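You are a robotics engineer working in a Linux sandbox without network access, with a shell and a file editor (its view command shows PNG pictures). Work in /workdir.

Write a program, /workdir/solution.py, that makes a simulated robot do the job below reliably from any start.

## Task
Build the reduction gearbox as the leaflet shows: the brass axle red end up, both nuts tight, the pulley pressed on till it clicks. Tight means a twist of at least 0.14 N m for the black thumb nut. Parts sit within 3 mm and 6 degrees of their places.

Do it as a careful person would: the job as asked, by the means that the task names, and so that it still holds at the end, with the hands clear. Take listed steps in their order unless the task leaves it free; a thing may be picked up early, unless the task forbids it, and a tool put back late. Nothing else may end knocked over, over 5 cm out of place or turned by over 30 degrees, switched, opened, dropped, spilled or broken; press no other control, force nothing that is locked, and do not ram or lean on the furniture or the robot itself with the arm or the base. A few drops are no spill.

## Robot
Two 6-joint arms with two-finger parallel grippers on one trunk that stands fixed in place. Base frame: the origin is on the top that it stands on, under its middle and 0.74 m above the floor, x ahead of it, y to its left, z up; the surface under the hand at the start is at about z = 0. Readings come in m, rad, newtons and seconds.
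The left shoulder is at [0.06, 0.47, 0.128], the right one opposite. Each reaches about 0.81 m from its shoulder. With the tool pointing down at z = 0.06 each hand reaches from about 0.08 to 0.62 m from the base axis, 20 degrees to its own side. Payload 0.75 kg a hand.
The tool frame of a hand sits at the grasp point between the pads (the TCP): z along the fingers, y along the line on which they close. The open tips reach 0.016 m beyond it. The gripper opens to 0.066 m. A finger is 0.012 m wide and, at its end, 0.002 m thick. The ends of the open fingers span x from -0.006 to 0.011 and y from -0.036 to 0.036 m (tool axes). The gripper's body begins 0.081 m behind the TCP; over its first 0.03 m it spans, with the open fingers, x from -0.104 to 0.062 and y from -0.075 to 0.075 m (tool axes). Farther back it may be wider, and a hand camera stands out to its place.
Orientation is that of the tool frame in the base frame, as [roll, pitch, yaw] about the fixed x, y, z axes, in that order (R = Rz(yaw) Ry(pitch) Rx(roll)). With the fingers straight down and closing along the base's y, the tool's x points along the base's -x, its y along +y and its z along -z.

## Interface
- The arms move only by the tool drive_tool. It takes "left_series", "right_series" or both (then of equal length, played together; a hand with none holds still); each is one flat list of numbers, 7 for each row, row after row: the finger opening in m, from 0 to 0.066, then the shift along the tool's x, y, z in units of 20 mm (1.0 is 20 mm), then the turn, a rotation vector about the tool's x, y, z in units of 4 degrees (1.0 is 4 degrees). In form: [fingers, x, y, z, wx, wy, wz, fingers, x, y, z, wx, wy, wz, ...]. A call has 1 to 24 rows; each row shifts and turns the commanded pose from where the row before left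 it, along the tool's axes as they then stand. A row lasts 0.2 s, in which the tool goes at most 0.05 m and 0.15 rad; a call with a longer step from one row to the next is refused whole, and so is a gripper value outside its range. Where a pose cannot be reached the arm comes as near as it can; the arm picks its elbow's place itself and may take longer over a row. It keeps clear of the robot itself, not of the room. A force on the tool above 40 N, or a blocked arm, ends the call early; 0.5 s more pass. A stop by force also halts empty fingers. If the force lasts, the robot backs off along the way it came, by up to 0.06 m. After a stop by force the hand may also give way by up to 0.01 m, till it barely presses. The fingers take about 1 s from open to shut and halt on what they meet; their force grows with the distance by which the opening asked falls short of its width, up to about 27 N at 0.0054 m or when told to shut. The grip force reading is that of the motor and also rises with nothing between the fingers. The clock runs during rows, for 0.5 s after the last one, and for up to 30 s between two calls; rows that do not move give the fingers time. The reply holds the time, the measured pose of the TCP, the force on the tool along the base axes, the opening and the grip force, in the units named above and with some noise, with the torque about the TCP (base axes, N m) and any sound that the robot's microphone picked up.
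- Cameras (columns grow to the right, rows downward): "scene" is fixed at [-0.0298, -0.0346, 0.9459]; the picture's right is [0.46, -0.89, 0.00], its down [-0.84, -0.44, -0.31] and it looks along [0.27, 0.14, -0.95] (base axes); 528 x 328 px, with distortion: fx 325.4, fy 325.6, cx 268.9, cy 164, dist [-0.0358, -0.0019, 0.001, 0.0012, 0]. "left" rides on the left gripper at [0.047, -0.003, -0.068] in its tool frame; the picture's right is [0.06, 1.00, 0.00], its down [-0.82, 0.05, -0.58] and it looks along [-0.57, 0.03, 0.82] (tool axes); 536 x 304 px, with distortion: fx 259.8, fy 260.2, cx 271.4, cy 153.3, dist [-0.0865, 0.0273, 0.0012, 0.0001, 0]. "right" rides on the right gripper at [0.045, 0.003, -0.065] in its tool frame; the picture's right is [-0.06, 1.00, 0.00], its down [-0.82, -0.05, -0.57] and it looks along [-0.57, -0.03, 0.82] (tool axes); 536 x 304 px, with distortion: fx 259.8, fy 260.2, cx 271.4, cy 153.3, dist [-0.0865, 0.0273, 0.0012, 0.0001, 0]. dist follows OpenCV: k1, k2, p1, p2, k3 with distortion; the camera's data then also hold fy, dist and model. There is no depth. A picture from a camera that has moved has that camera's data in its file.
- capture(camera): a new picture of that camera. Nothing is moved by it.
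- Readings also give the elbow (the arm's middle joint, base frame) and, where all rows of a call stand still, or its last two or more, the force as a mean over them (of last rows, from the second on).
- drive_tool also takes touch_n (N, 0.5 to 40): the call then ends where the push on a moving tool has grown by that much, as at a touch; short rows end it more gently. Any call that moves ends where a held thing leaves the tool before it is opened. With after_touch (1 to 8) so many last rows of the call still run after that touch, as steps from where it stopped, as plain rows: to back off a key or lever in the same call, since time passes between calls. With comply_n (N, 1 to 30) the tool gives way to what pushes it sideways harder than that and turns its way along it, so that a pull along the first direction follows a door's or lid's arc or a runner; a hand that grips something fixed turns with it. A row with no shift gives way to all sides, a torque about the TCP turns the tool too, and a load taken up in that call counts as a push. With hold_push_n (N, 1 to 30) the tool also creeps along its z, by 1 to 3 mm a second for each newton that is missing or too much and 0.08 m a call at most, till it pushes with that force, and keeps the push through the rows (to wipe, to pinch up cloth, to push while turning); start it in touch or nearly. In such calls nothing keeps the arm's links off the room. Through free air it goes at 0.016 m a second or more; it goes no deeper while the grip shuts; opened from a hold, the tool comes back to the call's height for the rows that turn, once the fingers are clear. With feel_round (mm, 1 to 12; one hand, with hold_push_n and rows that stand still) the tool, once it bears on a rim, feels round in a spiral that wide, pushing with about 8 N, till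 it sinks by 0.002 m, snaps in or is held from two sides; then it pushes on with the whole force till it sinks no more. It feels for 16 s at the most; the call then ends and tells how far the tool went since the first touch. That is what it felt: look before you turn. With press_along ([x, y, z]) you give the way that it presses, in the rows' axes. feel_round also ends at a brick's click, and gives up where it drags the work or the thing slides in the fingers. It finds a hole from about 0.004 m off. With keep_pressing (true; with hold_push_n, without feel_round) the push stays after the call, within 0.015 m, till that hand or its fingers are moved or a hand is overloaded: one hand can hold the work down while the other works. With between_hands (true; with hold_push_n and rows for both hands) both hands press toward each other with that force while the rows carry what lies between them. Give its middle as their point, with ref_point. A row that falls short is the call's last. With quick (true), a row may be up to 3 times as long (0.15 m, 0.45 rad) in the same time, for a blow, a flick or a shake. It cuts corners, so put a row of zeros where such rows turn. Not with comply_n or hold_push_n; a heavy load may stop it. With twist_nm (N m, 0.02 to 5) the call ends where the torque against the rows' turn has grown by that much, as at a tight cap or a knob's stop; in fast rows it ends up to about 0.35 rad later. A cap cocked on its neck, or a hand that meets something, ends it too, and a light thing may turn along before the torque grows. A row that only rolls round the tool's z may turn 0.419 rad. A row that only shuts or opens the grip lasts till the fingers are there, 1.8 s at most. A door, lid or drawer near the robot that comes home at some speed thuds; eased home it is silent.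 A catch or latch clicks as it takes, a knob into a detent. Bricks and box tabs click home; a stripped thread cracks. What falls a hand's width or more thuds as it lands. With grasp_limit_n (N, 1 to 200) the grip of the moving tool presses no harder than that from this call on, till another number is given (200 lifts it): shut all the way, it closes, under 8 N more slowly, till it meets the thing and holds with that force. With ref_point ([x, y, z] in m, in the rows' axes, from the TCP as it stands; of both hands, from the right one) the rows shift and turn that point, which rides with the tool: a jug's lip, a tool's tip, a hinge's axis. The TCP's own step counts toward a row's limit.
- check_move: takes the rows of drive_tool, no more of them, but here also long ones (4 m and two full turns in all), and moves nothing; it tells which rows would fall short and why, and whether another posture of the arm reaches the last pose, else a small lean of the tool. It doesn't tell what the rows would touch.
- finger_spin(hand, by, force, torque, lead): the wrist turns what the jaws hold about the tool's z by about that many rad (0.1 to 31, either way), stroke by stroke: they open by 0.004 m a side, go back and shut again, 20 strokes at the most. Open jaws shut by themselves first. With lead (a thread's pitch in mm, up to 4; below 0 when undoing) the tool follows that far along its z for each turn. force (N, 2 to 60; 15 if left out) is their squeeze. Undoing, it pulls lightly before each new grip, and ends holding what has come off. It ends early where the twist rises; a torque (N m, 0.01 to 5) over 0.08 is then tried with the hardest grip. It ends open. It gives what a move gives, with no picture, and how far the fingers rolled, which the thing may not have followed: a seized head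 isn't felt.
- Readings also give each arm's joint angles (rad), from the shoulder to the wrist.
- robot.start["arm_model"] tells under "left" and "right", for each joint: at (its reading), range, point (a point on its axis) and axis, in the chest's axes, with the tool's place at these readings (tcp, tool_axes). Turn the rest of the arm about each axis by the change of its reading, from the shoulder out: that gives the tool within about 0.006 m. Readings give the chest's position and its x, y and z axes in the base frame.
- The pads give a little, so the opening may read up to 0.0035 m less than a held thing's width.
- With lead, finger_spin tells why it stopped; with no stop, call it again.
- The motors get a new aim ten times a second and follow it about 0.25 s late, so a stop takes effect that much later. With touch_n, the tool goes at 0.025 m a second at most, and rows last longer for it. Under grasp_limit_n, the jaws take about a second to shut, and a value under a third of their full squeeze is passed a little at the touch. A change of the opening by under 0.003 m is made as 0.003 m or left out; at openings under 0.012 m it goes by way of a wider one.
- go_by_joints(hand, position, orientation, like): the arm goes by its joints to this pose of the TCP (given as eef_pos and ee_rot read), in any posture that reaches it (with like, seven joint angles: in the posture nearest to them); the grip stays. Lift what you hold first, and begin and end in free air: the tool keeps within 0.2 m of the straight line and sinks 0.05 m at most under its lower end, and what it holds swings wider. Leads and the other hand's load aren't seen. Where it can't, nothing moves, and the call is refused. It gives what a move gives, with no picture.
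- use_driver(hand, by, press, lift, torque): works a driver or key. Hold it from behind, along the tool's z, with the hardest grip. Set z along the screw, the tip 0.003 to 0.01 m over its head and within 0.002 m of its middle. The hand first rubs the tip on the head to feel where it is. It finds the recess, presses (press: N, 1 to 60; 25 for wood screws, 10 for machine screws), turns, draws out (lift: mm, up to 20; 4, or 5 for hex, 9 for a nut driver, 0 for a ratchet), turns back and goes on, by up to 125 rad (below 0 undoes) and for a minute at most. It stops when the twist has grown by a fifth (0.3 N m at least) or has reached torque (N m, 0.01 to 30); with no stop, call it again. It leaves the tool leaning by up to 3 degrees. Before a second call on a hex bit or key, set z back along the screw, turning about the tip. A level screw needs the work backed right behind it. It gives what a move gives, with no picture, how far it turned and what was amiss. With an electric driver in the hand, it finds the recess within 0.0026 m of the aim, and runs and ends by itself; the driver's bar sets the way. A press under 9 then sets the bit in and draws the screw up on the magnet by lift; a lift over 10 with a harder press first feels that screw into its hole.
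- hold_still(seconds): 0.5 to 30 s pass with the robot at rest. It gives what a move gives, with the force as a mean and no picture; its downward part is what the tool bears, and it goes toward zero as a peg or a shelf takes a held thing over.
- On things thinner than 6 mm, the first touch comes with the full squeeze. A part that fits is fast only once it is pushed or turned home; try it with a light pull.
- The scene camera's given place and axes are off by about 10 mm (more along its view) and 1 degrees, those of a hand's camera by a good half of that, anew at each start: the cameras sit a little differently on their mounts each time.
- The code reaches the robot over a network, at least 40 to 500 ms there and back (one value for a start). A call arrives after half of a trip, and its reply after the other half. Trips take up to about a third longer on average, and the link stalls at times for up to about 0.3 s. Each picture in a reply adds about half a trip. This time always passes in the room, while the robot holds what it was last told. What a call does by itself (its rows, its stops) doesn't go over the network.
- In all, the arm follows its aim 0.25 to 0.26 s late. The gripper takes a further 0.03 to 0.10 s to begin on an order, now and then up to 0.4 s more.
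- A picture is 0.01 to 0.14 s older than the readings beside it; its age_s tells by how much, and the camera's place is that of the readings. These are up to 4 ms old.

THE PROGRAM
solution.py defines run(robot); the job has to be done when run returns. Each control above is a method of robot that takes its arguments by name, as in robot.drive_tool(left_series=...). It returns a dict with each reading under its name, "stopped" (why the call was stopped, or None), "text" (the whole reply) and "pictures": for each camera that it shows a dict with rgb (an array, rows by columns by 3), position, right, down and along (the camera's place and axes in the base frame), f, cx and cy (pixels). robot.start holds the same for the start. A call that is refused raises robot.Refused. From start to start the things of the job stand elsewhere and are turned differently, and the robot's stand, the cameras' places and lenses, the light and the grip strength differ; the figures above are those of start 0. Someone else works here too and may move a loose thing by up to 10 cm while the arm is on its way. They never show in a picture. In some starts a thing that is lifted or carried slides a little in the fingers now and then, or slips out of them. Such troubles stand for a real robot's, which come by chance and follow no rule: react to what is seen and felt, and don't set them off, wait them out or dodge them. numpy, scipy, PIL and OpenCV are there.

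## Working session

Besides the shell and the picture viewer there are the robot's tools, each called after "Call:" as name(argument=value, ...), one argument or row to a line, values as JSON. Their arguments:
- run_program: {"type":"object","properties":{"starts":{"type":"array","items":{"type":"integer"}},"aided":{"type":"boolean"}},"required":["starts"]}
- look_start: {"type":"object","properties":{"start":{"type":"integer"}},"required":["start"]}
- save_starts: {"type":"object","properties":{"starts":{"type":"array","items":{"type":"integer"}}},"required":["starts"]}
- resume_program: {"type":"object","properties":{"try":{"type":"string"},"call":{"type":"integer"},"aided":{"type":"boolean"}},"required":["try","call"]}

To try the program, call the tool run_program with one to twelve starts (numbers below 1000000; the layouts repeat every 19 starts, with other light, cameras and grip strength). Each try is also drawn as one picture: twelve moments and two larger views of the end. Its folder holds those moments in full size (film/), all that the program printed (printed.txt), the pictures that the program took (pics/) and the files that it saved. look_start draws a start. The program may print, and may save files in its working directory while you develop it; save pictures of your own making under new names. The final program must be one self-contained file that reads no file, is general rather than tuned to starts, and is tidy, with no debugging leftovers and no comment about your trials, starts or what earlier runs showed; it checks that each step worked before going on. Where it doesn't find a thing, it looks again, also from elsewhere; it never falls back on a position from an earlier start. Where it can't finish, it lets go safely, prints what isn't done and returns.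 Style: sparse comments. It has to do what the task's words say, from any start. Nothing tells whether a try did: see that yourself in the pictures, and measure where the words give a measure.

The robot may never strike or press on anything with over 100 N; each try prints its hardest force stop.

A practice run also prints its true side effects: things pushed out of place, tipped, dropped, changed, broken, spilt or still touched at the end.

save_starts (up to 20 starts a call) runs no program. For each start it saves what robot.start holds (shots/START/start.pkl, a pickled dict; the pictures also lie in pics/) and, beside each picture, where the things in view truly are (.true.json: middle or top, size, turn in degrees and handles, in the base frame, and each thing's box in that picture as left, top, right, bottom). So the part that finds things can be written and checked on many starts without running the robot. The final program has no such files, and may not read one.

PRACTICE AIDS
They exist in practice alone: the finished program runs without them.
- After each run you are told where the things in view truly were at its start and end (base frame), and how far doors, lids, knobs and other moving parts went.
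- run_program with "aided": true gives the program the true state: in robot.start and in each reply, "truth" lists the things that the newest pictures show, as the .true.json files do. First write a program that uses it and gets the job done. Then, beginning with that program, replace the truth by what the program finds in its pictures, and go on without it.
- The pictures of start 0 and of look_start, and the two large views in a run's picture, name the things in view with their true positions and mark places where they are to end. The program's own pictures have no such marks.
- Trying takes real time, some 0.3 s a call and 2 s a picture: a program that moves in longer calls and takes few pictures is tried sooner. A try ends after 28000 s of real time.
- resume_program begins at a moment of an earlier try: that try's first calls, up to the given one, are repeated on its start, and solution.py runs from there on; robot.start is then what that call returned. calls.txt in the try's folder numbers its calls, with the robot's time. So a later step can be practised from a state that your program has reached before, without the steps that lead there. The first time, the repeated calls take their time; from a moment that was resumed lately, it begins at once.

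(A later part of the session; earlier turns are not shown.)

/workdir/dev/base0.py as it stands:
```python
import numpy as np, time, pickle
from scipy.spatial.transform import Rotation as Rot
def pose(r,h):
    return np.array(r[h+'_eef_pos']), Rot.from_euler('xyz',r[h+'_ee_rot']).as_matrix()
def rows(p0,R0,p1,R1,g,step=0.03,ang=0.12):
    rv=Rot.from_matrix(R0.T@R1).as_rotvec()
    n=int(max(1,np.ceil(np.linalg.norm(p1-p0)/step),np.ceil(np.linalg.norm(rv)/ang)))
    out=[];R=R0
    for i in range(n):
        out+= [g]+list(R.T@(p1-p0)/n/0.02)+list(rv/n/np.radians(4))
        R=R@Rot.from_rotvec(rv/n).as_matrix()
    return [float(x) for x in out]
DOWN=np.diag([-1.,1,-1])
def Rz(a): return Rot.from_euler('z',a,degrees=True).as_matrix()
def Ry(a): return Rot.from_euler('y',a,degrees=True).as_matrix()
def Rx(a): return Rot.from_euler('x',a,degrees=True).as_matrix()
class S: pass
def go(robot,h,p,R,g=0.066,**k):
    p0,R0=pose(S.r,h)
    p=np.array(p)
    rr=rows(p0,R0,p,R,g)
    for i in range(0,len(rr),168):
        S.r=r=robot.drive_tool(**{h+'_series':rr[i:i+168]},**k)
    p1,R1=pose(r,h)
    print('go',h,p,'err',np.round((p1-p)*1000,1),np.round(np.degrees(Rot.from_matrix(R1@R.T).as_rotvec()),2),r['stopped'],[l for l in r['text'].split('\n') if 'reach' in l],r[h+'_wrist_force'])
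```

Call:
run_program(
  starts=[0],
  aided=true,
)

```text
start 0: the program ran to its end; ended at 31 s after 27 calls; force stops 0; side effects: none; picture: runs/003_start0/film.png
truly, at the start (base frame, m): gearbox bed middle [0.193, -0.076, 0.041], turned -177.0 degrees; pinion motor middle [0.263, 0.371, 0.018], turned -79.0 degrees; short collar middle [0.479, 0.175, 0.005], turned -52.0 degrees; white nylon gear middle [0.307, -0.212, 0.008], turned 140.0 degrees; yellow nylon gear middle [0.489, -0.007, 0.008], turned 86.0 degrees; green nylon gear middle [0.268, 0.138, 0.007], turned 87.0 degrees; bridge plate middle [0.415, 0.0, 0.015], turned -90.0 degrees; black thumb nut middle [0.488, -0.068, 0.006], turned 140.0 degrees; black thumb nut middle [0.263, 0.063, 0.006], turned -143.0 degrees; output pulley middle [0.235, -0.2, 0.007], turned 14.0 degrees; leaflet middle [0.634, 0.03, 0.133], turned -90.0 degrees; brass thumb nut middle [0.41, -0.334, 0.008], turned -90.0 degrees; long battery cell middle [0.227, -0.365, 0.012], turned -90.0 degrees; brass thumb nut middle [0.41, -0.39, 0.008], turned -90.0 degrees
truly, at the end (base frame, m): gearbox bed middle [0.193, -0.076, 0.041], turned -177.0 degrees; pinion motor middle [0.263, 0.371, 0.018], turned -79.0 degrees; short steel axle middle [0.23, 0.323, 0.031], turned -90.0 degrees; short steel axle middle [0.23, 0.285, 0.031], turned -90.0 degrees; long output axle middle [0.23, 0.247, 0.037], turned -90.0 degrees; short collar middle [0.479, 0.175, 0.005], turned -52.0 degrees; long collar middle [0.213, 0.073, 0.009], turned -79.0 degrees; white nylon gear middle [0.307, -0.212, 0.008], turned 140.0 degrees; yellow nylon gear middle [0.489, -0.007, 0.008], turned 86.0 degrees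; green nylon gear middle [0.268, 0.138, 0.007], turned 87.0 degrees; bridge plate middle [0.415, 0.0, 0.015], turned -90.0 degrees; black thumb nut middle [0.488, -0.068, 0.006], turned 140.0 degrees; black thumb nut middle [0.263, 0.063, 0.006], turned -143.0 degrees; tall spacer middle [0.345, -0.335, 0.014], turned -90.0 degrees; brass thumb nut middle [0.41, -0.334, 0.008], turned -90.0 degrees; tall spacer middle [0.345, -0.385, 0.014], turned -90.0 degrees
go right [ 0.3 -0.4  0.2] err [ 1.5 -0.1  0.1] [ 0.72 -0.23  0.09] None [] [2.2, 1.2, -0.3]
go left [0.55 0.19 0.16] err [-2.3  4.  -3.9] [0.37 0.69 0.36] None [] [-2.6, 2.5, 0.3]
go left [0.6  0.19 0.24] err [-1.7 -6.4  2.1] [ 0.15 -0.4  -0.3 ] None [] [-3.4, 2.6, -1.4]
go left [0.6  0.1  0.24] err [4.1 8.5 2.7] [-0.24 -0.4   0.05] None ['left hand out of reach, approached as far as the arm can: row 3 (row 3: the arm is stretched; short by 0.005 m and 0.0 rad)'] [-1.6, 1.8, -1.0]
go left [0.55 0.1  0.16] err [  0.8   0.7 -13.1] [0.97 0.68 0.08] None [] [2.3, -1.9, -0.1]
go left [0.54 0.   0.16] err [-2.   3.6 11.7] [-0.53 -0.57  0.25] None [] [-4.2, 5.1, -1.5]
go left [0.58 0.   0.23] err [-28.4  -3.6 -30.9] [-1.21 -1.04 -0.31] None ['left hand out of reach, approached as far as the arm can: row 2 (row 2: the arm is stretched; short by 0.023 m and 0.0 rad)'] [0.6, -0.7, 0.7]
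go left [0.56 0.02 0.23] err [  2.4   0.1 -23.5] [1.81 1.39 0.31] None [] [2.1, -1.4, -0.4]
go left [0.5  0.03 0.1 ] err [3.4 2.6 5.7] [-0.36 -0.29 -0.3 ] None [] [2.7, -3.0, -0.9]
go left [0.5  0.15 0.1 ] err [-1.3 -6.4  1.1] [-0.62 -0.11 -0.77] None [] [3.1, -2.8, -1.2]
go left [0.23  0.285 0.12 ] err [-4.3 -0.7  3.9] [-0.31 -1.29  0.43] None [] [1.7, -2.3, 0.2]
go left [0.23  0.285 0.1  ] err [1.7 1.7 0.7] [-0.09  0.58  0.35] None [] [0.8, -0.9, -0.4]
go right [ 0.19 -0.07  0.12] err [ 3.  -3.6 -3.8] [-0.52 -0.49 -0.81] None [] [-1.9, -2.8, -0.8]
go right [ 0.19 -0.09  0.09] err [-3.3  3.7 -1. ] [-0.82  0.02  1.03] None [] [0.4, 2.4, -0.2]
```

```bash
cd /workdir; cat > dev/mont.py <<'E'
import sys,cv2,numpy as np
# mont.py out scale cols rot files...
out,sc,cols,rot=sys.argv[1],float(sys.argv[2]),int(sys.argv[3]),int(sys.argv[4])
ims=[]
for f in sys.argv[5:]:
    im=cv2.imread(f)
    if rot: im=im[::-1,::-1]
    im=cv2.resize(im,None,fx=sc,fy=sc,interpolation=cv2.INTER_CUBIC if sc>1 else cv2.INTER_AREA)
    cv2.putText(im,f.split('/')[-1][:-4],(4,14),0,0.5,(255,0,255),1)
    ims.append(im)
H=max(i.shape[0] for i in ims);W=max(i.shape[1] for i in ims)
ims=[cv2.copyMakeBorder(i,0,H-i.shape[0],0,W-i.shape[1],0) for i in ims]
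while len(ims)%cols: ims.append(ims[0]*0)
cv2.imwrite(out,np.vstack([np.hstack(ims[i:i+cols]) for i in range(0,len(ims),cols)]))
E
F=($(ls runs/003_start0/pics/*.png | grep -v 000_)); echo ${F[@]}; python3 dev/mont.py /tmp/a.png 1.5 2 1 ${F[@]:0:6};  python3 dev/mont.py /tmp/b.png 1.5 2 1 ${F[@]:7:6}
```

```text
runs/003_start0/pics/004_left.png runs/003_start0/pics/006_left.png runs/003_start0/pics/008_left.png runs/003_start0/pics/011_left.png runs/003_start0/pics/013_left.png runs/003_start0/pics/015_left.png runs/003_start0/pics/017_left.png runs/003_start0/pics/020_left.png runs/003_start0/pics/022_left.png runs/003_start0/pics/025_left.png runs/003_start0/pics/027_left.png runs/003_start0/pics/030_right.png runs/003_start0/pics/032_right.png
```

View /tmp/a.png

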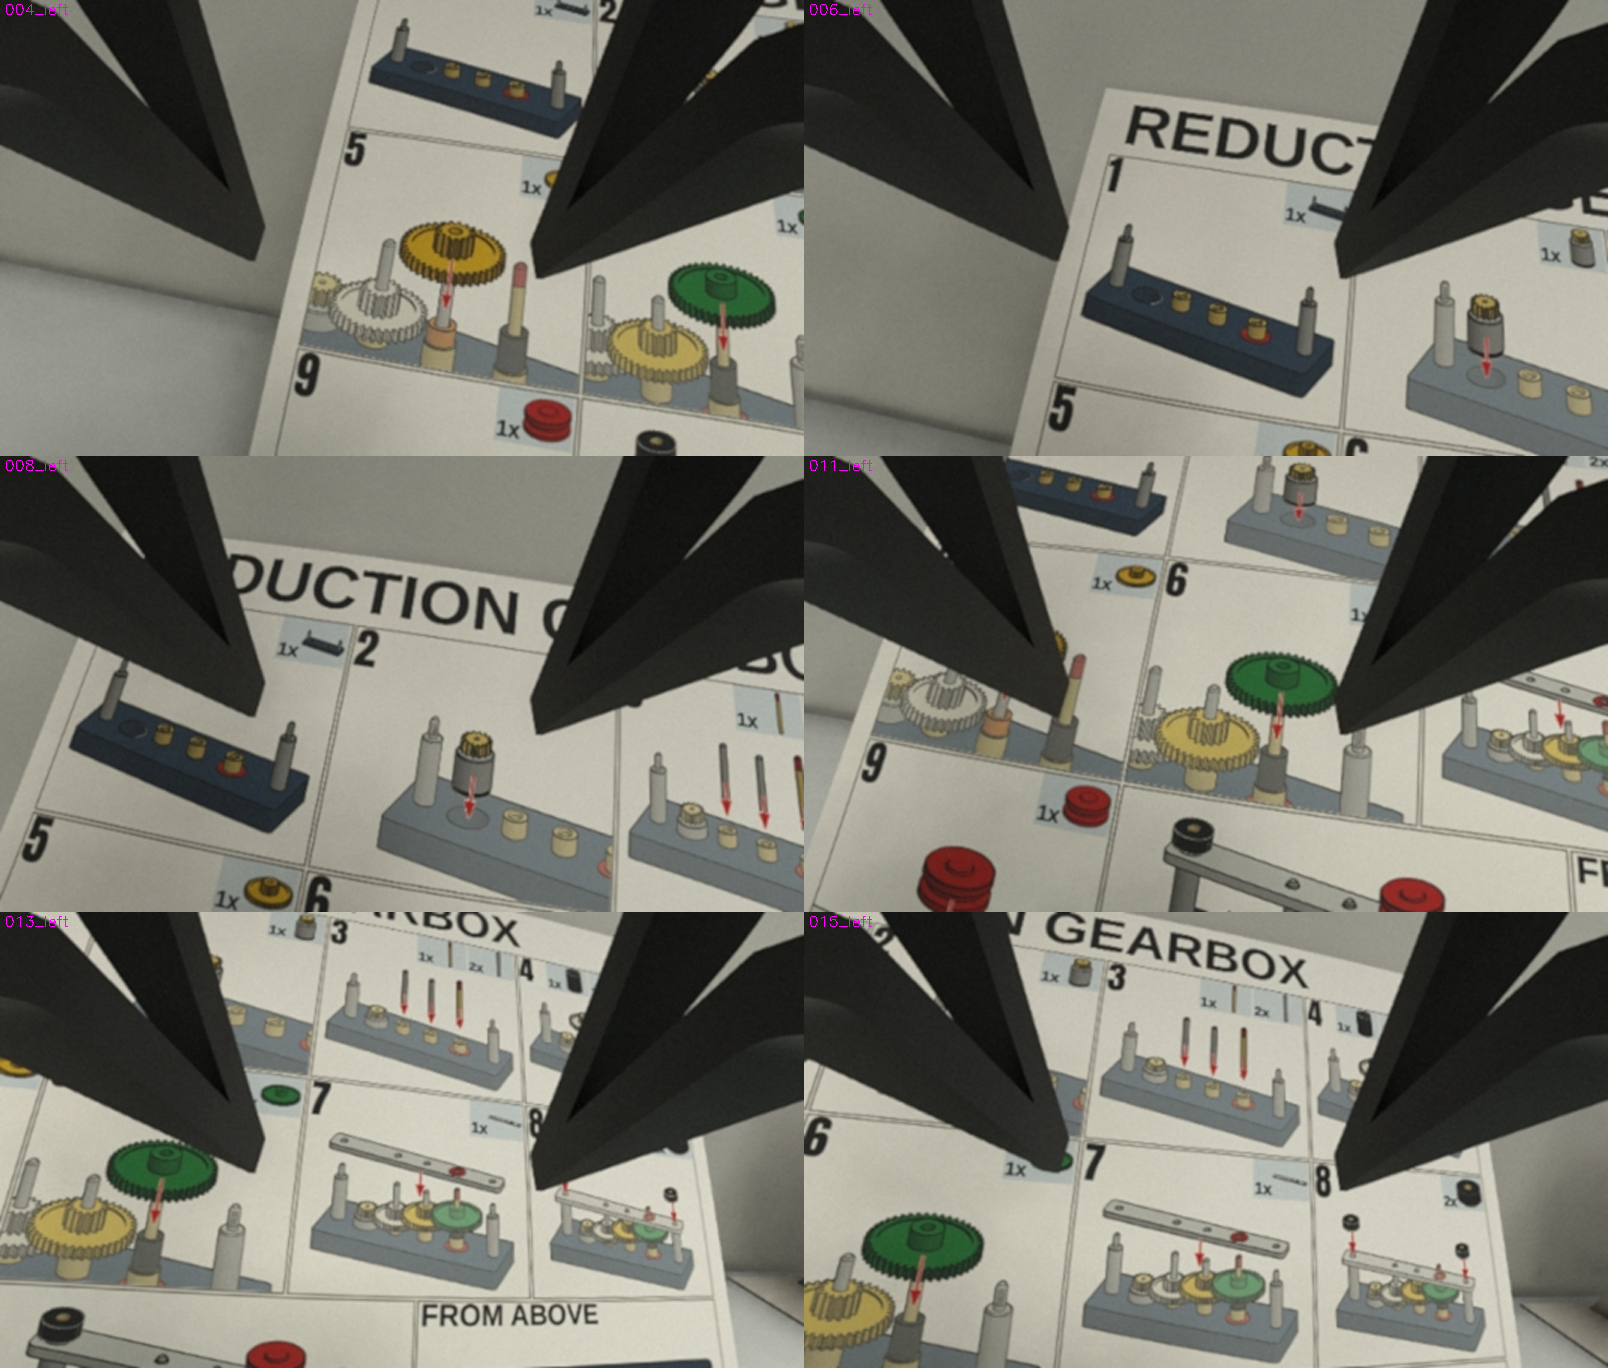

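View /tmp/b.png

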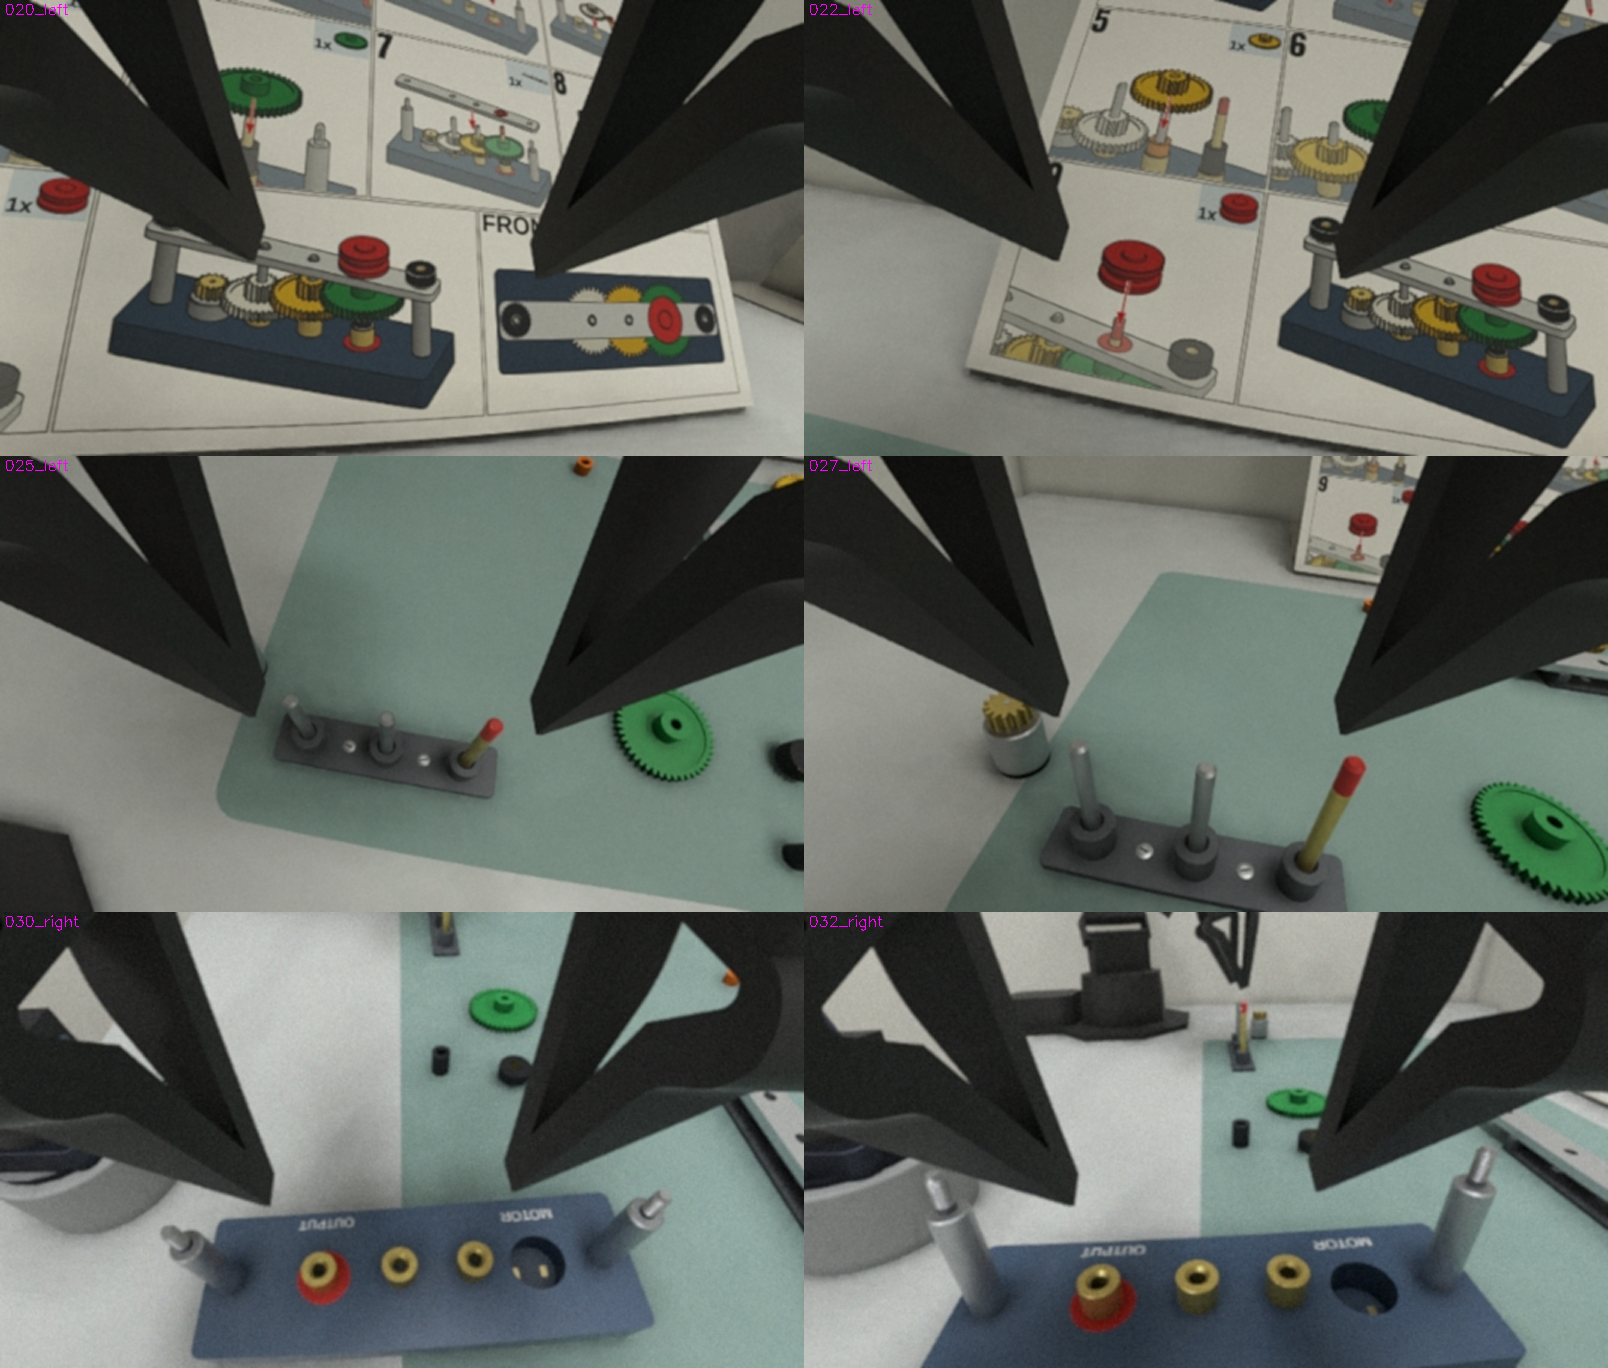

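```bash
cd /workdir; cat > dev/log.py <<'E'
import pickle as _pk, time as _tm, cv2 as _cv
class Logged:
    def __init__(self, robot):
        self._r=robot; self.start=robot.start; self.Refused=robot.Refused
        self._f=open('log.pkl','wb'); self.n=0
        self._put('start',{},robot.start,0)
    def _put(self,name,k,r,dt):
        q=dict(r)
        if q.get('pictures'):
            q['pictures']={c:dict(p,rgb=None,png=_cv.imencode('.png',p['rgb'])[1].tobytes()) for c,p in q['pictures'].items()}
        _pk.dump((name,k,q,dt),self._f); self._f.flush()
    def note(self,**k):
        _pk.dump(('note',k,{},0),self._f); self._f.flush()
    def __getattr__(self,name):
        def call(**k):
            t=_tm.time(); r=getattr(self._r,name)(**k); self.n+=1
            self._put(name,k,r,_tm.time()-t); return r
        return call
E
cat > dev/rd.py <<'E'
import pickle,cv2,numpy as np,glob
def load(run):
    f=glob.glob(f'/workdir/runs/{run}*/**/log.pkl',recursive=True)[0] if not str(run).endswith('.pkl') else run
    out=[]
    with open(f,'rb') as h:
        while True:
            try: e=pickle.load(h)
            except Exception: break
            for p in (e[2].get('pictures') or {}).values():
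                if p.get('rgb') is None: p['rgb']=cv2.imdecode(np.frombuffer(p['png'],np.uint8),1)
            out.append(e)
    return out
E
cat dev/log.py dev/base0.py > solution.py; cat >> solution.py <<'E'
def run(robot):
    robot=Logged(robot)
    S.r=robot.start
    go(robot,'right',[0.3,-0.4,0.2],DOWN)
    go(robot,'left',[0.3,0.02,0.14],DOWN)
    h='left'
    def step(d,n=1,extra=0):
        S.r=robot.drive_tool(**{h+'_series':([0.066]+[x/20/n for x in d]+[0,0,0])*n+[0.066,0,0,0,0,0,0]*extra})
    step([0,0,0]); step([0,0,0])
    robot.hold_still(seconds=3); robot.hold_still(seconds=10)
    for ax in range(3):
        for s,n in ((1,10),(-1,14),(1,4)):
            for i in range(n):
                d=[0,0,0]; d[ax]=s*1.5
                step(d)
    robot.hold_still(seconds=3)
    step([10,10,10]); robot.hold_still(seconds=1); robot.hold_still(seconds=3)
    step([-10,-10,-10],5); robot.hold_still(seconds=1); robot.hold_still(seconds=3)
E
```

```text
(no output)
```

Call:
run_program(
  starts=[1],
  aided=true,
)

```text
start 1: the program ran to its end; ended at 113 s after 97 calls; force stops 0; side effects: none; picture: runs/004_start1/film.png
truly, at the start (base frame, m): gearbox bed middle [0.311, -0.011, 0.041], turned -91.0 degrees; pinion motor middle [0.131, 0.037, 0.018], turned 87.0 degrees; short steel axle middle [0.23, 0.373, 0.031], turned -90.0 degrees; long output axle middle [0.23, 0.297, 0.037], turned -90.0 degrees; short collar middle [0.417, 0.178, 0.005], turned 9.0 degrees; long collar middle [0.224, 0.004, 0.009], turned 37.0 degrees; white nylon gear middle [0.189, 0.097, 0.008], turned 74.0 degrees; yellow nylon gear middle [0.389, 0.237, 0.008], turned 102.0 degrees; green nylon gear middle [0.14, 0.285, 0.007], turned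 29.0 degrees; bridge plate middle [0.415, 0.05, 0.015], turned -90.0 degrees; black thumb nut middle [0.323, 0.2, 0.006], turned 33.0 degrees; black thumb nut middle [0.246, -0.047, 0.006], turned 142.0 degrees; output pulley middle [0.247, 0.21, 0.007], turned -18.0 degrees; tall spacer middle [0.345, -0.285, 0.014], turned -90.0 degrees; leaflet middle [0.61, 0.07, 0.133], turned -92.0 degrees; long battery cell middle [0.273, -0.315, 0.012], turned -90.0 degrees
truly, at the end (base frame, m): gearbox bed middle [0.311, -0.011, 0.041], turned -91.0 degrees; pinion motor middle [0.131, 0.037, 0.018], turned 87.0 degrees; long output axle middle [0.23, 0.297, 0.037], turned -90.0 degrees; long collar middle [0.224, 0.004, 0.009], turned 37.0 degrees; white nylon gear middle [0.189, 0.097, 0.008], turned 74.0 degrees; yellow nylon gear middle [0.389, 0.237, 0.008], turned 102.0 degrees; green nylon gear middle [0.14, 0.285, 0.007], turned 29.0 degrees; bridge plate middle [0.415, 0.05, 0.015], turned -90.0 degrees; black thumb nut middle [0.323, 0.2, 0.006], turned 33.0 degrees; black thumb nut middle [0.246, -0.047, 0.006], turned 142.0 degrees; output pulley middle [0.247, 0.21, 0.007], turned -18.0 degrees; drive wheel middle [0.365, -0.41, 0.03], turned 90.0 degrees; yellow drive motor middle [0.245, -0.415, 0.011], turned -90.0 degrees; tall spacer middle [0.345, -0.335, 0.014], turned -90.0 degrees; long battery cell middle [0.273, -0.315, 0.012], turned -90.0 degrees; long battery cell middle [0.227, -0.315, 0.012], turned -90.0 degrees
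go right [ 0.3 -0.4  0.2] err [ 1.5  1.3 -1.8] [ 1.12  0.23 -0.21] None [] [2.4, 1.0, 1.0]
go left [0.3  0.02 0.14] err [-1.6  4.5 -3.6] [ 0.89  0.11 -0.09] None [] [-2.0, 3.8, 0.5]
```

```bash
cd /workdir; ls runs/004*; cat > /tmp/a.py <<'E'
import sys; sys.path.insert(0,'dev')
from rd import *
L=load('004')
p0=None
for n,k,r,dt in L[2:]:
    p=np.array(r['left_eef_pos'])*1000
    if p0 is None: p0=p
    s=k.get('left_series',[0]*4)
    print(n[:5],np.round(np.array(s[1:4])*20,1),r['clock'],np.round(p-p0,1),r['left_joint angles'],r['left_wrist_force'],round(dt,2))
E
python3 /tmp/a.py
```

```text
calls.txt
film
film.png
log.pkl
pics
printed.txt
solution.py
drive [ -1.5 -24.1  17.1] 6.5 [0. 0. 0.] [1.082, 0.557, 0.0, 1.066, -0.005, 1.536, 1.08] [-2.0, 3.8, 0.5] 1.45
drive [0. 0. 0.] 7.4 [ 0.6 -0.5 -0.8] [1.082, 0.559, 0.0, 1.063, -0.005, 1.534, 1.08] [-1.8, 4.3, -1.0] 0.54
drive [0. 0. 0.] 8.2 [ 0.6 -0.6 -0.8] [1.082, 0.559, 0.0, 1.063, -0.005, 1.534, 1.08] [-1.9, 3.5, -0.5] 0.43
hold_ [0 0 0] 11.9 [ 0.6 -1.1 -0.5] [1.082, 0.56, 0.0, 1.061, -0.005, 1.534, 1.08] [-0.9, 3.3, -1.1] 1.54
hold_ [0 0 0] 22.6 [ 1.1 -2.2 -0.4] [1.082, 0.562, 0.0, 1.058, -0.007, 1.534, 1.08] [-0.1, 1.2, -0.4] 4.45
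drive [1.5 0.  0. ] 23.4 [ 1.2 -2.3 -0.4] [1.082, 0.562, 0.0, 1.058, -0.007, 1.534, 1.082] [-0.6, 2.4, -0.3] 0.51
drive [1.5 0.  0. ] 24.3 [ 0.2 -2.8 -0.5] [1.084, 0.562, 0.0, 1.058, -0.007, 1.532, 1.086] [0.6, -0.2, 0.6] 0.4
drive [1.5 0.  0. ] 25.2 [-0.8 -3.2 -1.2] [1.086, 0.562, 0.0, 1.059, -0.007, 1.531, 1.087] [1.0, -1.9, 0.6] 0.42
drive [1.5 0.  0. ] 26.1 [-1.7 -3.8 -1.3] [1.087, 0.562, 0.0, 1.059, -0.007, 1.531, 1.089] [0.6, -2.1, 0.9] 0.7
drive [1.5 0.  0. ] 26.9 [-2.8 -3.  -3.8] [1.089, 0.562, 0.0, 1.068, -0.007, 1.527, 1.091] [3.2, -3.2, 0.6] 0.4
drive [1.5 0.  0. ] 27.8 [-4.7 -3.8 -3.7] [1.093, 0.562, 0.0, 1.068, -0.007, 1.527, 1.094] [1.9, -3.5, 0.2] 0.42
drive [1.5 0.  0. ] 28.7 [-6.7 -3.5 -5.9] [1.096, 0.562, 0.0, 1.075, -0.007, 1.525, 1.098] [2.0, -3.4, 0.9] 0.58
drive [1.5 0.  0. ] 29.5 [-7.2 -3.7 -6.5] [1.098, 0.562, 0.0, 1.079, -0.007, 1.524, 1.1] [1.8, -3.3, 0.6] 0.41
drive [1.5 0.  0. ] 30.4 [-8.8 -4.2 -7.3] [1.101, 0.562, 0.0, 1.082, -0.007, 1.52, 1.103] [2.7, -3.7, 0.9] 0.41
drive [1.5 0.  0. ] 31.3 [-11.1  -4.1  -8.3] [1.105, 0.56, 0.0, 1.089, -0.007, 1.518, 1.107] [3.0, -4.2, 0.7] 0.41
drive [-1.5  0.   0. ] 32.1 [-11.5  -3.6  -8.1] [1.105, 0.559, 0.0, 1.089, -0.007, 1.522, 1.107] [1.2, -1.5, -0.9] 0.42
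drive [-1.5  0.   0. ] 33.0 [-11.5  -3.2  -8.3] [1.105, 0.559, 0.0, 1.089, -0.007, 1.524, 1.107] [-0.2, -0.4, -1.3] 0.41
drive [-1.5  0.   0. ] 33.9 [-11.4  -3.2  -8.1] [1.105, 0.559, 0.0, 1.089, -0.007, 1.524, 1.107] [0.1, -0.3, -1.1] 0.55
drive [-1.5  0.   0. ] 34.7 [-10.1  -2.9  -7.3] [1.103, 0.559, 0.0, 1.087, -0.007, 1.524, 1.107] [-0.6, 1.3, -1.2] 0.4
drive [-1.5  0.   0. ] 35.6 [-8.8 -2.7 -5.4] [1.1, 0.559, 0.0, 1.08, -0.007, 1.529, 1.103] [-2.1, 2.3, -1.7] 0.43
drive [-1.5  0.   0. ] 36.5 [-7.  -3.3 -3. ] [1.098, 0.559, 0.0, 1.072, -0.007, 1.531, 1.1] [-1.6, 2.8, -0.5] 0.43
drive [-1.5  0.   0. ] 37.4 [-6.9 -3.3 -2.9] [1.098, 0.559, 0.0, 1.072, -0.007, 1.532, 1.1] [-1.9, 2.8, -0.6] 0.46
drive [-1.5  0.   0. ] 38.2 [-4.2 -2.5 -1.9] [1.093, 0.559, 0.0, 1.068, -0.007, 1.532, 1.094] [-1.8, 3.4, -0.7] 0.43
drive [-1.5  0.   0. ] 39.1 [-3.6 -3.7  0.6] [1.093, 0.559, 0.0, 1.059, -0.007, 1.536, 1.094] [-1.9, 4.1, -0.7] 0.56
drive [-1.5  0.   0. ] 40.0 [-1.6 -2.6  0.5] [1.087, 0.559, 0.0, 1.059, -0.007, 1.536, 1.091] [-1.6, 2.6, 0.2] 0.41
drive [-1.5  0.   0. ] 40.8 [-0.4 -2.9  0.6] [1.086, 0.562, 0.0, 1.054, -0.007, 1.538, 1.087] [-2.8, 3.9, -1.4] 0.42
drive [-1.5  0.   0. ] 41.7 [ 1.1 -3.   0. ] [1.084, 0.565, 0.0, 1.049, -0.007, 1.539, 1.086] [-3.2, 4.5, -2.1] 0.42
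drive [-1.5  0.   0. ] 42.6 [ 3.4 -2.8  0.4] [1.079, 0.569, 0.0, 1.042, -0.007, 1.543, 1.082] [-1.2, 3.5, -1.4] 0.42
drive [-1.5  0.   0. ] 43.4 [ 4.7 -2.8  0.6] [1.077, 0.572, 0.0, 1.035, -0.007, 1.545, 1.079] [-2.0, 3.6, -1.6] 0.45
drive [1.5 0.  0. ] 44.3 [ 5.  -3.2  0. ] [1.077, 0.576, 0.0, 1.033, -0.007, 1.545, 1.079] [-1.4, 2.6, -1.0] 0.62
drive [1.5 0.  0. ] 45.2 [ 5.2 -3.5  0. ] [1.077, 0.576, 0.0, 1.033, -0.007, 1.545, 1.079] [0.3, 0.2, 0.6] 0.4
drive [1.5 0.  0. ] 46.0 [ 5.3 -3.7 -0.4] [1.077, 0.576, 0.0, 1.033, -0.007, 1.541, 1.079] [0.9, -2.1, 0.3] 0.41
drive [1.5 0.  0. ] 46.9 [ 4.5 -3.3 -2. ] [1.077, 0.576, 0.0, 1.04, -0.007, 1.541, 1.079] [1.7, -3.5, 0.1] 0.42
drive [0.  1.5 0. ] 47.8 [ 3.8 -1.9 -4.8] [1.077, 0.576, 0.0, 1.049, -0.007, 1.536, 1.079] [2.0, -3.6, 0.7] 0.42
drive [0.  1.5 0. ] 48.6 [ 3.2 -1.  -7.7] [1.079, 0.574, 0.0, 1.059, -0.007, 1.532, 1.079] [2.2, -5.1, 1.6] 0.45
drive [0.  1.5 0. ] 49.5 [ 2.6  0.3 -8.6] [1.079, 0.571, 0.0, 1.072, -0.007, 1.525, 1.079] [1.8, -4.6, 0.7] 0.66
drive [0.  1.5 0. ] 50.4 [ 1.9  1.3 -8. ] [1.079, 0.565, 0.0, 1.077, -0.007, 1.525, 1.079] [2.2, -5.9, 0.8] 0.42
drive [0.  1.5 0. ] 51.3 [ 1.6  2.2 -8.4] [1.079, 0.56, 0.0, 1.087, -0.007, 1.52, 1.079] [2.9, -4.7, 0.3] 0.41
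drive [0.  1.5 0. ] 52.1 [ 0.8  3.2 -8.3] [1.079, 0.555, 0.0, 1.094, -0.007, 1.515, 1.079] [2.0, -4.2, 0.6] 0.41
drive [0.  1.5 0. ] 53.0 [ 0.9  4.1 -8.6] [1.077, 0.552, 0.0, 1.101, -0.007, 1.513, 1.079] [2.1, -4.5, 0.8] 0.4
drive [0.  1.5 0. ] 53.9 [ 1.   5.8 -7.4] [1.075, 0.545, 0.0, 1.112, -0.007, 1.51, 1.079] [2.0, -4.5, 0.4] 0.41
drive [0.  1.5 0. ] 54.7 [ 0.7  7.3 -8. ] [1.075, 0.539, 0.0, 1.122, -0.007, 1.506, 1.077] [2.9, -3.6, 0.2] 0.59
drive [0.  1.5 0. ] 55.6 [ 0.5  9.3 -7.8] [1.073, 0.532, 0.0, 1.133, -0.007, 1.503, 1.075] [1.6, -3.6, 0.4] 0.42
drive [ 0.  -1.5  0. ] 56.5 [ 0.4  9.5 -7.7] [1.073, 0.532, 0.0, 1.133, -0.007, 1.503, 1.075] [0.4, -0.7, 0.2] 0.42
drive [ 0.  -1.5  0. ] 57.4 [ 0.4  9.6 -6.2] [1.073, 0.531, 0.0, 1.129, -0.007, 1.508, 1.075] [-1.3, 1.6, -1.3] 0.42
drive [ 0.  -1.5  0. ] 58.2 [ 1.   8.5 -4.4] [1.072, 0.531, 0.0, 1.122, -0.007, 1.51, 1.075] [-1.0, 1.7, -0.2] 0.41
drive [ 0.  -1.5  0. ] 59.1 [ 1.5  7.5 -2.5] [1.072, 0.531, 0.0, 1.115, -0.007, 1.511, 1.075] [-1.4, 2.6, -1.3] 0.41
drive [ 0.  -1.5  0. ] 60.0 [2.2 6.6 0.6] [1.072, 0.532, 0.0, 1.105, -0.007, 1.517, 1.075] [-1.5, 3.3, -1.0] 0.6
drive [ 0.  -1.5  0. ] 60.9 [2.6 5.5 0.9] [1.073, 0.536, 0.0, 1.096, -0.007, 1.522, 1.075] [-2.0, 3.3, -0.5] 0.42
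drive [ 0.  -1.5  0. ] 61.7 [3.  4.7 2. ] [1.073, 0.541, 0.0, 1.086, -0.007, 1.527, 1.075] [-1.4, 2.9, -1.3] 0.41
drive [ 0.  -1.5  0. ] 62.7 [3.6 3.5 1.6] [1.073, 0.546, 0.0, 1.077, -0.007, 1.531, 1.075] [-0.7, 3.3, -1.1] 0.45
drive [ 0.  -1.5  0. ] 63.6 [3.8 1.1 1. ] [1.075, 0.555, 0.0, 1.063, -0.007, 1.536, 1.075] [-2.0, 3.9, -1.4] 0.39
drive [ 0.  -1.5  0. ] 64.5 [ 3.3 -0.4  1.3] [1.077, 0.56, 0.0, 1.054, -0.007, 1.539, 1.079] [-1.4, 4.7, -1.1] 0.39
drive [ 0.  -1.5  0. ] 65.3 [ 3.8 -1.5  1.3] [1.077, 0.565, 0.0, 1.045, -0.007, 1.543, 1.079] [-1.7, 3.5, -1.2] 0.55
drive [ 0.  -1.5  0. ] 66.2 [ 3.8 -3.8  0.8] [1.079, 0.574, 0.0, 1.033, -0.007, 1.546, 1.08] [-1.8, 3.8, -1.9] 0.39
drive [ 0.  -1.5  0. ] 67.1 [ 4.4 -5.   1.4] [1.079, 0.579, 0.0, 1.021, -0.007, 1.552, 1.08] [-1.4, 3.6, -1.9] 0.41
drive [ 0.  -1.5  0. ] 67.9 [ 3.9 -6.4  1.3] [1.082, 0.585, 0.0, 1.012, -0.007, 1.557, 1.082] [-1.6, 4.1, -0.7] 0.4
drive [0.  1.5 0. ] 68.8 [ 4.1 -7.   1.3] [1.082, 0.585, 0.0, 1.012, -0.007, 1.553, 1.082] [0.4, 1.0, -0.2] 0.4
drive [0.  1.5 0. ] 69.7 [ 3.8 -6.8 -0.8] [1.082, 0.585, 0.0, 1.019, -0.007, 1.548, 1.082] [2.0, -2.0, 0.3] 0.42
drive [0.  1.5 0. ] 70.6 [ 3.6 -6.3 -2.5] [1.082, 0.585, 0.0, 1.025, -0.007, 1.545, 1.082] [1.0, -3.0, 0.5] 0.94
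drive [0.  1.5 0. ] 71.4 [ 3.1 -5.2 -4.8] [1.082, 0.585, 0.0, 1.033, -0.007, 1.543, 1.082] [2.5, -3.0, 0.8] 0.4
drive [0.  0.  1.5] 72.3 [ 2.7 -4.7 -7.5] [1.082, 0.585, 0.0, 1.042, -0.007, 1.536, 1.082] [1.9, -3.2, 0.3] 0.4
drive [0.  0.  1.5] 73.2 [ 2.7 -4.5 -8.2] [1.082, 0.585, 0.0, 1.045, -0.007, 1.532, 1.082] [2.3, -3.9, 0.0] 0.42
drive [0.  0.  1.5] 74.0 [  2.6  -4.4 -10.2] [1.082, 0.585, 0.0, 1.052, -0.007, 1.525, 1.082] [1.9, -3.9, 1.5] 0.41
drive [0.  0.  1.5] 74.9 [  2.5  -4.2 -11.1] [1.082, 0.583, 0.0, 1.056, -0.007, 1.522, 1.082] [1.8, -3.7, 0.6] 0.41
drive [0.  0.  1.5] 75.8 [  2.8  -4.4 -12.4] [1.082, 0.583, 0.0, 1.059, -0.007, 1.517, 1.082] [1.4, -3.2, 1.3] 0.72
drive [0.  0.  1.5] 76.6 [  2.7  -4.6 -13.1] [1.082, 0.583, 0.0, 1.063, -0.007, 1.513, 1.082] [1.7, -3.6, 0.8] 0.43
drive [0.  0.  1.5] 77.5 [  2.8  -4.3 -13.9] [1.082, 0.583, 0.0, 1.066, -0.007, 1.51, 1.082] [1.9, -4.0, 1.0] 0.41
drive [0.  0.  1.5] 78.4 [  2.6  -4.6 -15.8] [1.082, 0.583, 0.0, 1.072, -0.007, 1.504, 1.082] [2.5, -2.6, 0.9] 0.41
drive [0.  0.  1.5] 79.2 [  2.5  -4.  -17.1] [1.082, 0.583, 0.0, 1.077, -0.007, 1.499, 1.082] [0.3, -1.6, 1.2] 0.41
drive [0.  0.  1.5] 80.1 [  2.8  -4.5 -17.1] [1.082, 0.583, 0.0, 1.079, -0.007, 1.497, 1.082] [1.4, -2.0, 0.3] 0.42
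drive [ 0.   0.  -1.5] 81.0 [  2.7  -4.4 -17.1] [1.082, 0.583, 0.0, 1.079, -0.007, 1.497, 1.082] [1.2, -2.4, 0.3] 0.64
drive [ 0.   0.  -1.5] 81.9 [  2.3  -3.6 -17.1] [1.082, 0.583, 0.0, 1.079, -0.007, 1.501, 1.082] [0.9, -1.7, -1.0] 0.44
drive [ 0.   0.  -1.5] 82.7 [  1.9  -3.  -17.1] [1.082, 0.581, 0.0, 1.079, -0.007, 1.504, 1.082] [0.8, -0.5, -0.5] 0.39
drive [ 0.   0.  -1.5] 83.6 [  1.8  -2.2 -16.8] [1.082, 0.581, 0.0, 1.079, -0.007, 1.508, 1.082] [-0.5, 0.5, -1.3] 0.45
drive [ 0.   0.  -1.5] 84.5 [  1.3  -2.  -15.2] [1.082, 0.581, 0.0, 1.073, -0.007, 1.515, 1.082] [-0.4, 0.4, -1.2] 0.43
drive [ 0.   0.  -1.5] 85.3 [  1.2  -1.8 -14.9] [1.082, 0.581, 0.0, 1.073, -0.007, 1.517, 1.082] [0.4, -0.5, -1.0] 0.41
drive [ 0.   0.  -1.5] 86.2 [  1.3  -1.8 -13.3] [1.082, 0.581, 0.0, 1.066, -0.007, 1.524, 1.082] [-0.8, 0.6, -1.3] 0.7
drive [ 0.   0.  -1.5] 87.1 [  1.1  -1.6 -12.2] [1.082, 0.581, 0.0, 1.065, -0.007, 1.527, 1.082] [-0.3, 0.9, -1.3] 0.41
drive [ 0.   0.  -1.5] 87.9 [ 1.6 -2.1 -9. ] [1.082, 0.581, 0.0, 1.054, -0.007, 1.536, 1.082] [0.0, 1.1, -1.0] 0.41
drive [ 0.   0.  -1.5] 88.8 [ 1.6 -2.1 -8.5] [1.082, 0.581, 0.0, 1.052, -0.007, 1.538, 1.082] [-0.5, 0.3, -1.0] 0.41
drive [ 0.   0.  -1.5] 89.8 [ 1.9 -2.6 -6.2] [1.082, 0.579, 0.0, 1.045, -0.007, 1.545, 1.082] [-0.8, 0.5, -0.7] 0.48
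drive [ 0.   0.  -1.5] 90.6 [ 1.8 -2.3 -6. ] [1.082, 0.579, 0.0, 1.045, -0.007, 1.546, 1.082] [-0.2, 0.7, -0.7] 0.42
drive [ 0.   0.  -1.5] 91.5 [ 1.2 -1.5 -5.2] [1.082, 0.579, 0.0, 1.044, -0.007, 1.552, 1.082] [-0.4, 0.5, -1.1] 0.59
drive [ 0.   0.  -1.5] 92.4 [ 1.3 -1.9 -3.2] [1.082, 0.579, 0.0, 1.037, -0.007, 1.557, 1.082] [-0.4, 0.8, -1.3] 0.4
drive [0.  0.  1.5] 93.2 [ 1.4 -2.2 -2.9] [1.082, 0.579, 0.0, 1.037, -0.007, 1.557, 1.082] [0.2, 1.3, -0.6] 0.42
drive [0.  0.  1.5] 94.1 [ 2.5 -3.5 -2.9] [1.082, 0.579, 0.0, 1.037, -0.007, 1.548, 1.082] [1.5, -2.7, 0.8] 0.43
drive [0.  0.  1.5] 95.0 [ 2.6 -4.1 -3. ] [1.082, 0.579, 0.0, 1.037, -0.007, 1.543, 1.082] [2.0, -1.4, 0.7] 0.4
drive [0.  0.  1.5] 95.8 [ 2.5 -4.2 -3.7] [1.082, 0.579, 0.0, 1.04, -0.007, 1.539, 1.082] [1.4, -2.6, 1.3] 0.41
hold_ [0 0 0] 99.5 [ 2.4 -4.  -3.8] [1.082, 0.578, 0.0, 1.042, -0.007, 1.539, 1.082] [1.6, -1.2, 0.5] 1.66
drive [10. 10. 10.] 100.4 [ -5.7   7.  -16.9] [1.086, 0.532, 0.0, 1.161, -0.007, 1.471, 1.087] [1.1, -4.0, 0.3] 0.41
hold_ [0 0 0] 102.1 [ -6.1   7.4 -17.5] [1.087, 0.531, 0.0, 1.168, -0.007, 1.47, 1.087] [1.5, -3.9, 0.2] 0.75
hold_ [0 0 0] 105.7 [ -6.5   7.5 -17.2] [1.087, 0.529, 0.0, 1.169, -0.007, 1.47, 1.087] [1.6, -4.4, 0.4] 1.75
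drive [-2. -2. -2.] 107.4 [-1.2 -2.9  0.9] [1.087, 0.56, 0.0, 1.056, -0.007, 1.538, 1.087] [-1.9, 4.3, -0.6] 0.83
hold_ [0 0 0] 109.0 [-1.  -2.7  1.5] [1.087, 0.56, 0.0, 1.052, -0.007, 1.539, 1.087] [-1.5, 3.2, -0.5] 0.73
hold_ [0 0 0] 112.7 [-0.6 -3.   1.7] [1.086, 0.562, 0.0, 1.051, -0.007, 1.539, 1.087] [-1.9, 3.3, -0.2] 1.64
```

```bash
cd /workdir; cat > dev/kin0.py <<'E'
import numpy as np
from scipy.spatial.transform import Rotation as Rot
J=[0,1,3,4,5,6]
def rv(v): return Rot.from_rotvec(v).as_matrix()
def lg(R): return Rot.from_matrix(R).as_rotvec()
class Kin:
    def __init__(s,start,h):
        m=start['arm_model'][h]; c=np.array([0,0,0.128])
        s.at=np.array(m['at'])[J]; s.pt=np.array(m['point'])[J]+c; s.ax=np.array(m['axis'])[J]
        s.ax/=np.linalg.norm(s.ax,axis=1)[:,None]
        s.p=np.array(m['tcp'])+c; U,_,V=np.linalg.svd(np.array(m['tool_axes']).T); s.R=U@V
    def fk(s,q,jac=False):
        R=np.eye(3);t=np.zeros(3);A=[];P=[]
        for i in range(6):
            A.append(R@s.ax[i]);P.append(R@s.pt[i]+t)
            Ri=rv(s.ax[i]*(q[i]-s.at[i]))
            t=t+R@(s.pt[i]-Ri@s.pt[i]);R=R@Ri
        p=R@s.p+t;Rt=R@s.R
        if not jac: return p,Rt
        A=np.array(A);P=np.array(P)
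        return p,Rt,np.vstack([np.cross(A,p-P).T,A.T]),A,P
    def ik(s,p,R,q):
        q=np.array(q,float)
        for _ in range(20):
            p1,R1,Jm,_,_=s.fk(q,True)
            e=np.r_[p-p1,lg(R@R1.T)]
            if np.abs(e).max()<1e-7:break
            q=q+np.linalg.solve(Jm.T@Jm+1e-8*np.eye(6),Jm.T@e)
        return q
def pose(r,h):
    return np.array(r[h+'_eef_pos']), Rot.from_euler('xyz',r[h+'_ee_rot']).as_matrix()
def joints(r,h): return np.array(r[h+'_joint angles'])[J]
E
cat > /tmp/a.py <<'E'
import sys; sys.path.insert(0,'dev')
from rd import *; from kin0 import *
np.set_printoptions(suppress=True,linewidth=200)
L=load('004'); K=Kin(L[0][2],'left')
p,R=pose(L[0][2],'left'); 
rows=[]
for n,k,r,dt in L[1:]:
    s=np.array(k.get('left_series',[])).reshape(-1,7)
    for row in s:
        p=p+R@row[1:4]*0.02; R=R@rv(row[4:]*np.radians(4))
    q=joints(r,'left'); qm=K.ik(*pose(r,'left'),q); qc=K.ik(p,R,q)
    rows.append(np.r_[qc,qm,q])
rows=np.array(rows)[1:]
print((rows[:,6:12]-rows[:,12:]).mean(0),(rows[:,6:12]-rows[:,12:]).std(0))
import cv2
im=np.full((900,1200,3),255,np.uint8)
for j in range(6):
    c=rows[:,j];m=rows[:,6+j];e=(m-c)*1000
    y0=75+150*j
    cv2.line(im,(0,y0),(1200,y0),(200,200,200))
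    for d in(-10,-5,5,10): cv2.line(im,(0,y0+d*5),(1200,y0+d*5),(235,235,235))
    for i in range(len(c)-1):
        cv2.line(im,(i*12,int(y0-e[i]*5)),(i*12+12,int(y0-e[i+1]*5)),(0,0,255),2)
        cv2.line(im,(i*12,int(y0-(c[i]-c.mean())*1000)),(i*12+12,int(y0-(c[i+1]-c.mean())*1000)),(255,0,0))
        cv2.line(im,(i*12,int(y0-(m[i]-c.mean())*1000)),(i*12+12,int(y0-(m[i+1]-c.mean())*1000)),(0,150,0))
    print(j,e.min(),e.max())
cv2.imwrite('/tmp/a.png',im)
print(L[-1][2]['text'])
E
python3 /tmp/a.py
```

```text
[-0.00021088 -0.00046     0.00083936 -0.00010036 -0.00056417  0.00028551] [0.00058911 0.00098295 0.00145516 0.0005981  0.00122724 0.00074621]
0 -5.840536039328548 8.353029371019893
1 -5.3839617756430425 30.521424693457423
2 -17.04980034968151 19.873708999632143
3 -10.259774475111906 -6.404687668392745
4 -5.0228558777598575 8.642993558875212
5 -3.985246292581568 12.364988790231735
clock: 112.7
left_eef_pos: [0.2978, 0.0215, 0.1381]
left_ee_rot: [3.13, 0.002, -3.14]
left_wrist_force: [-1.9, 3.3, -0.2]
left_mean force: [-1.75, 3.16, -0.83]
left_moment: [-0.05, -0.02, 0.01]
left_finger_gap: 0.0659
left_grip_force: 0.1
left_joint angles: [1.086, 0.562, 0.0, 1.051, -0.007, 1.539, 1.087]
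left_elbow: [0.158, 0.2841, 0.3502]
right_eef_pos: [0.2992, -0.4001, 0.198]
right_ee_rot: [3.12, -0.005, 3.138]
right_wrist_force: [-0.5, 1.0, 0.4]
right_mean force: [0.05, -0.2, 0.07]
right_moment: [-0.04, 0.01, 0.01]
right_finger_gap: 0.0659
right_grip_force: 0.0
right_joint angles: [0.267, -0.358, 0.0, 2.037, 0.021, 1.463, 0.267]
right_elbow: [0.0119, -0.4829, 0.4301]
chest position: [-0.0001, 0.0001, 0.1281]
chest axes: [[1.0, 0.0, 0.0], [0.0, 1.0, 0.0], [0.0, 0.0, 1.0]]
```

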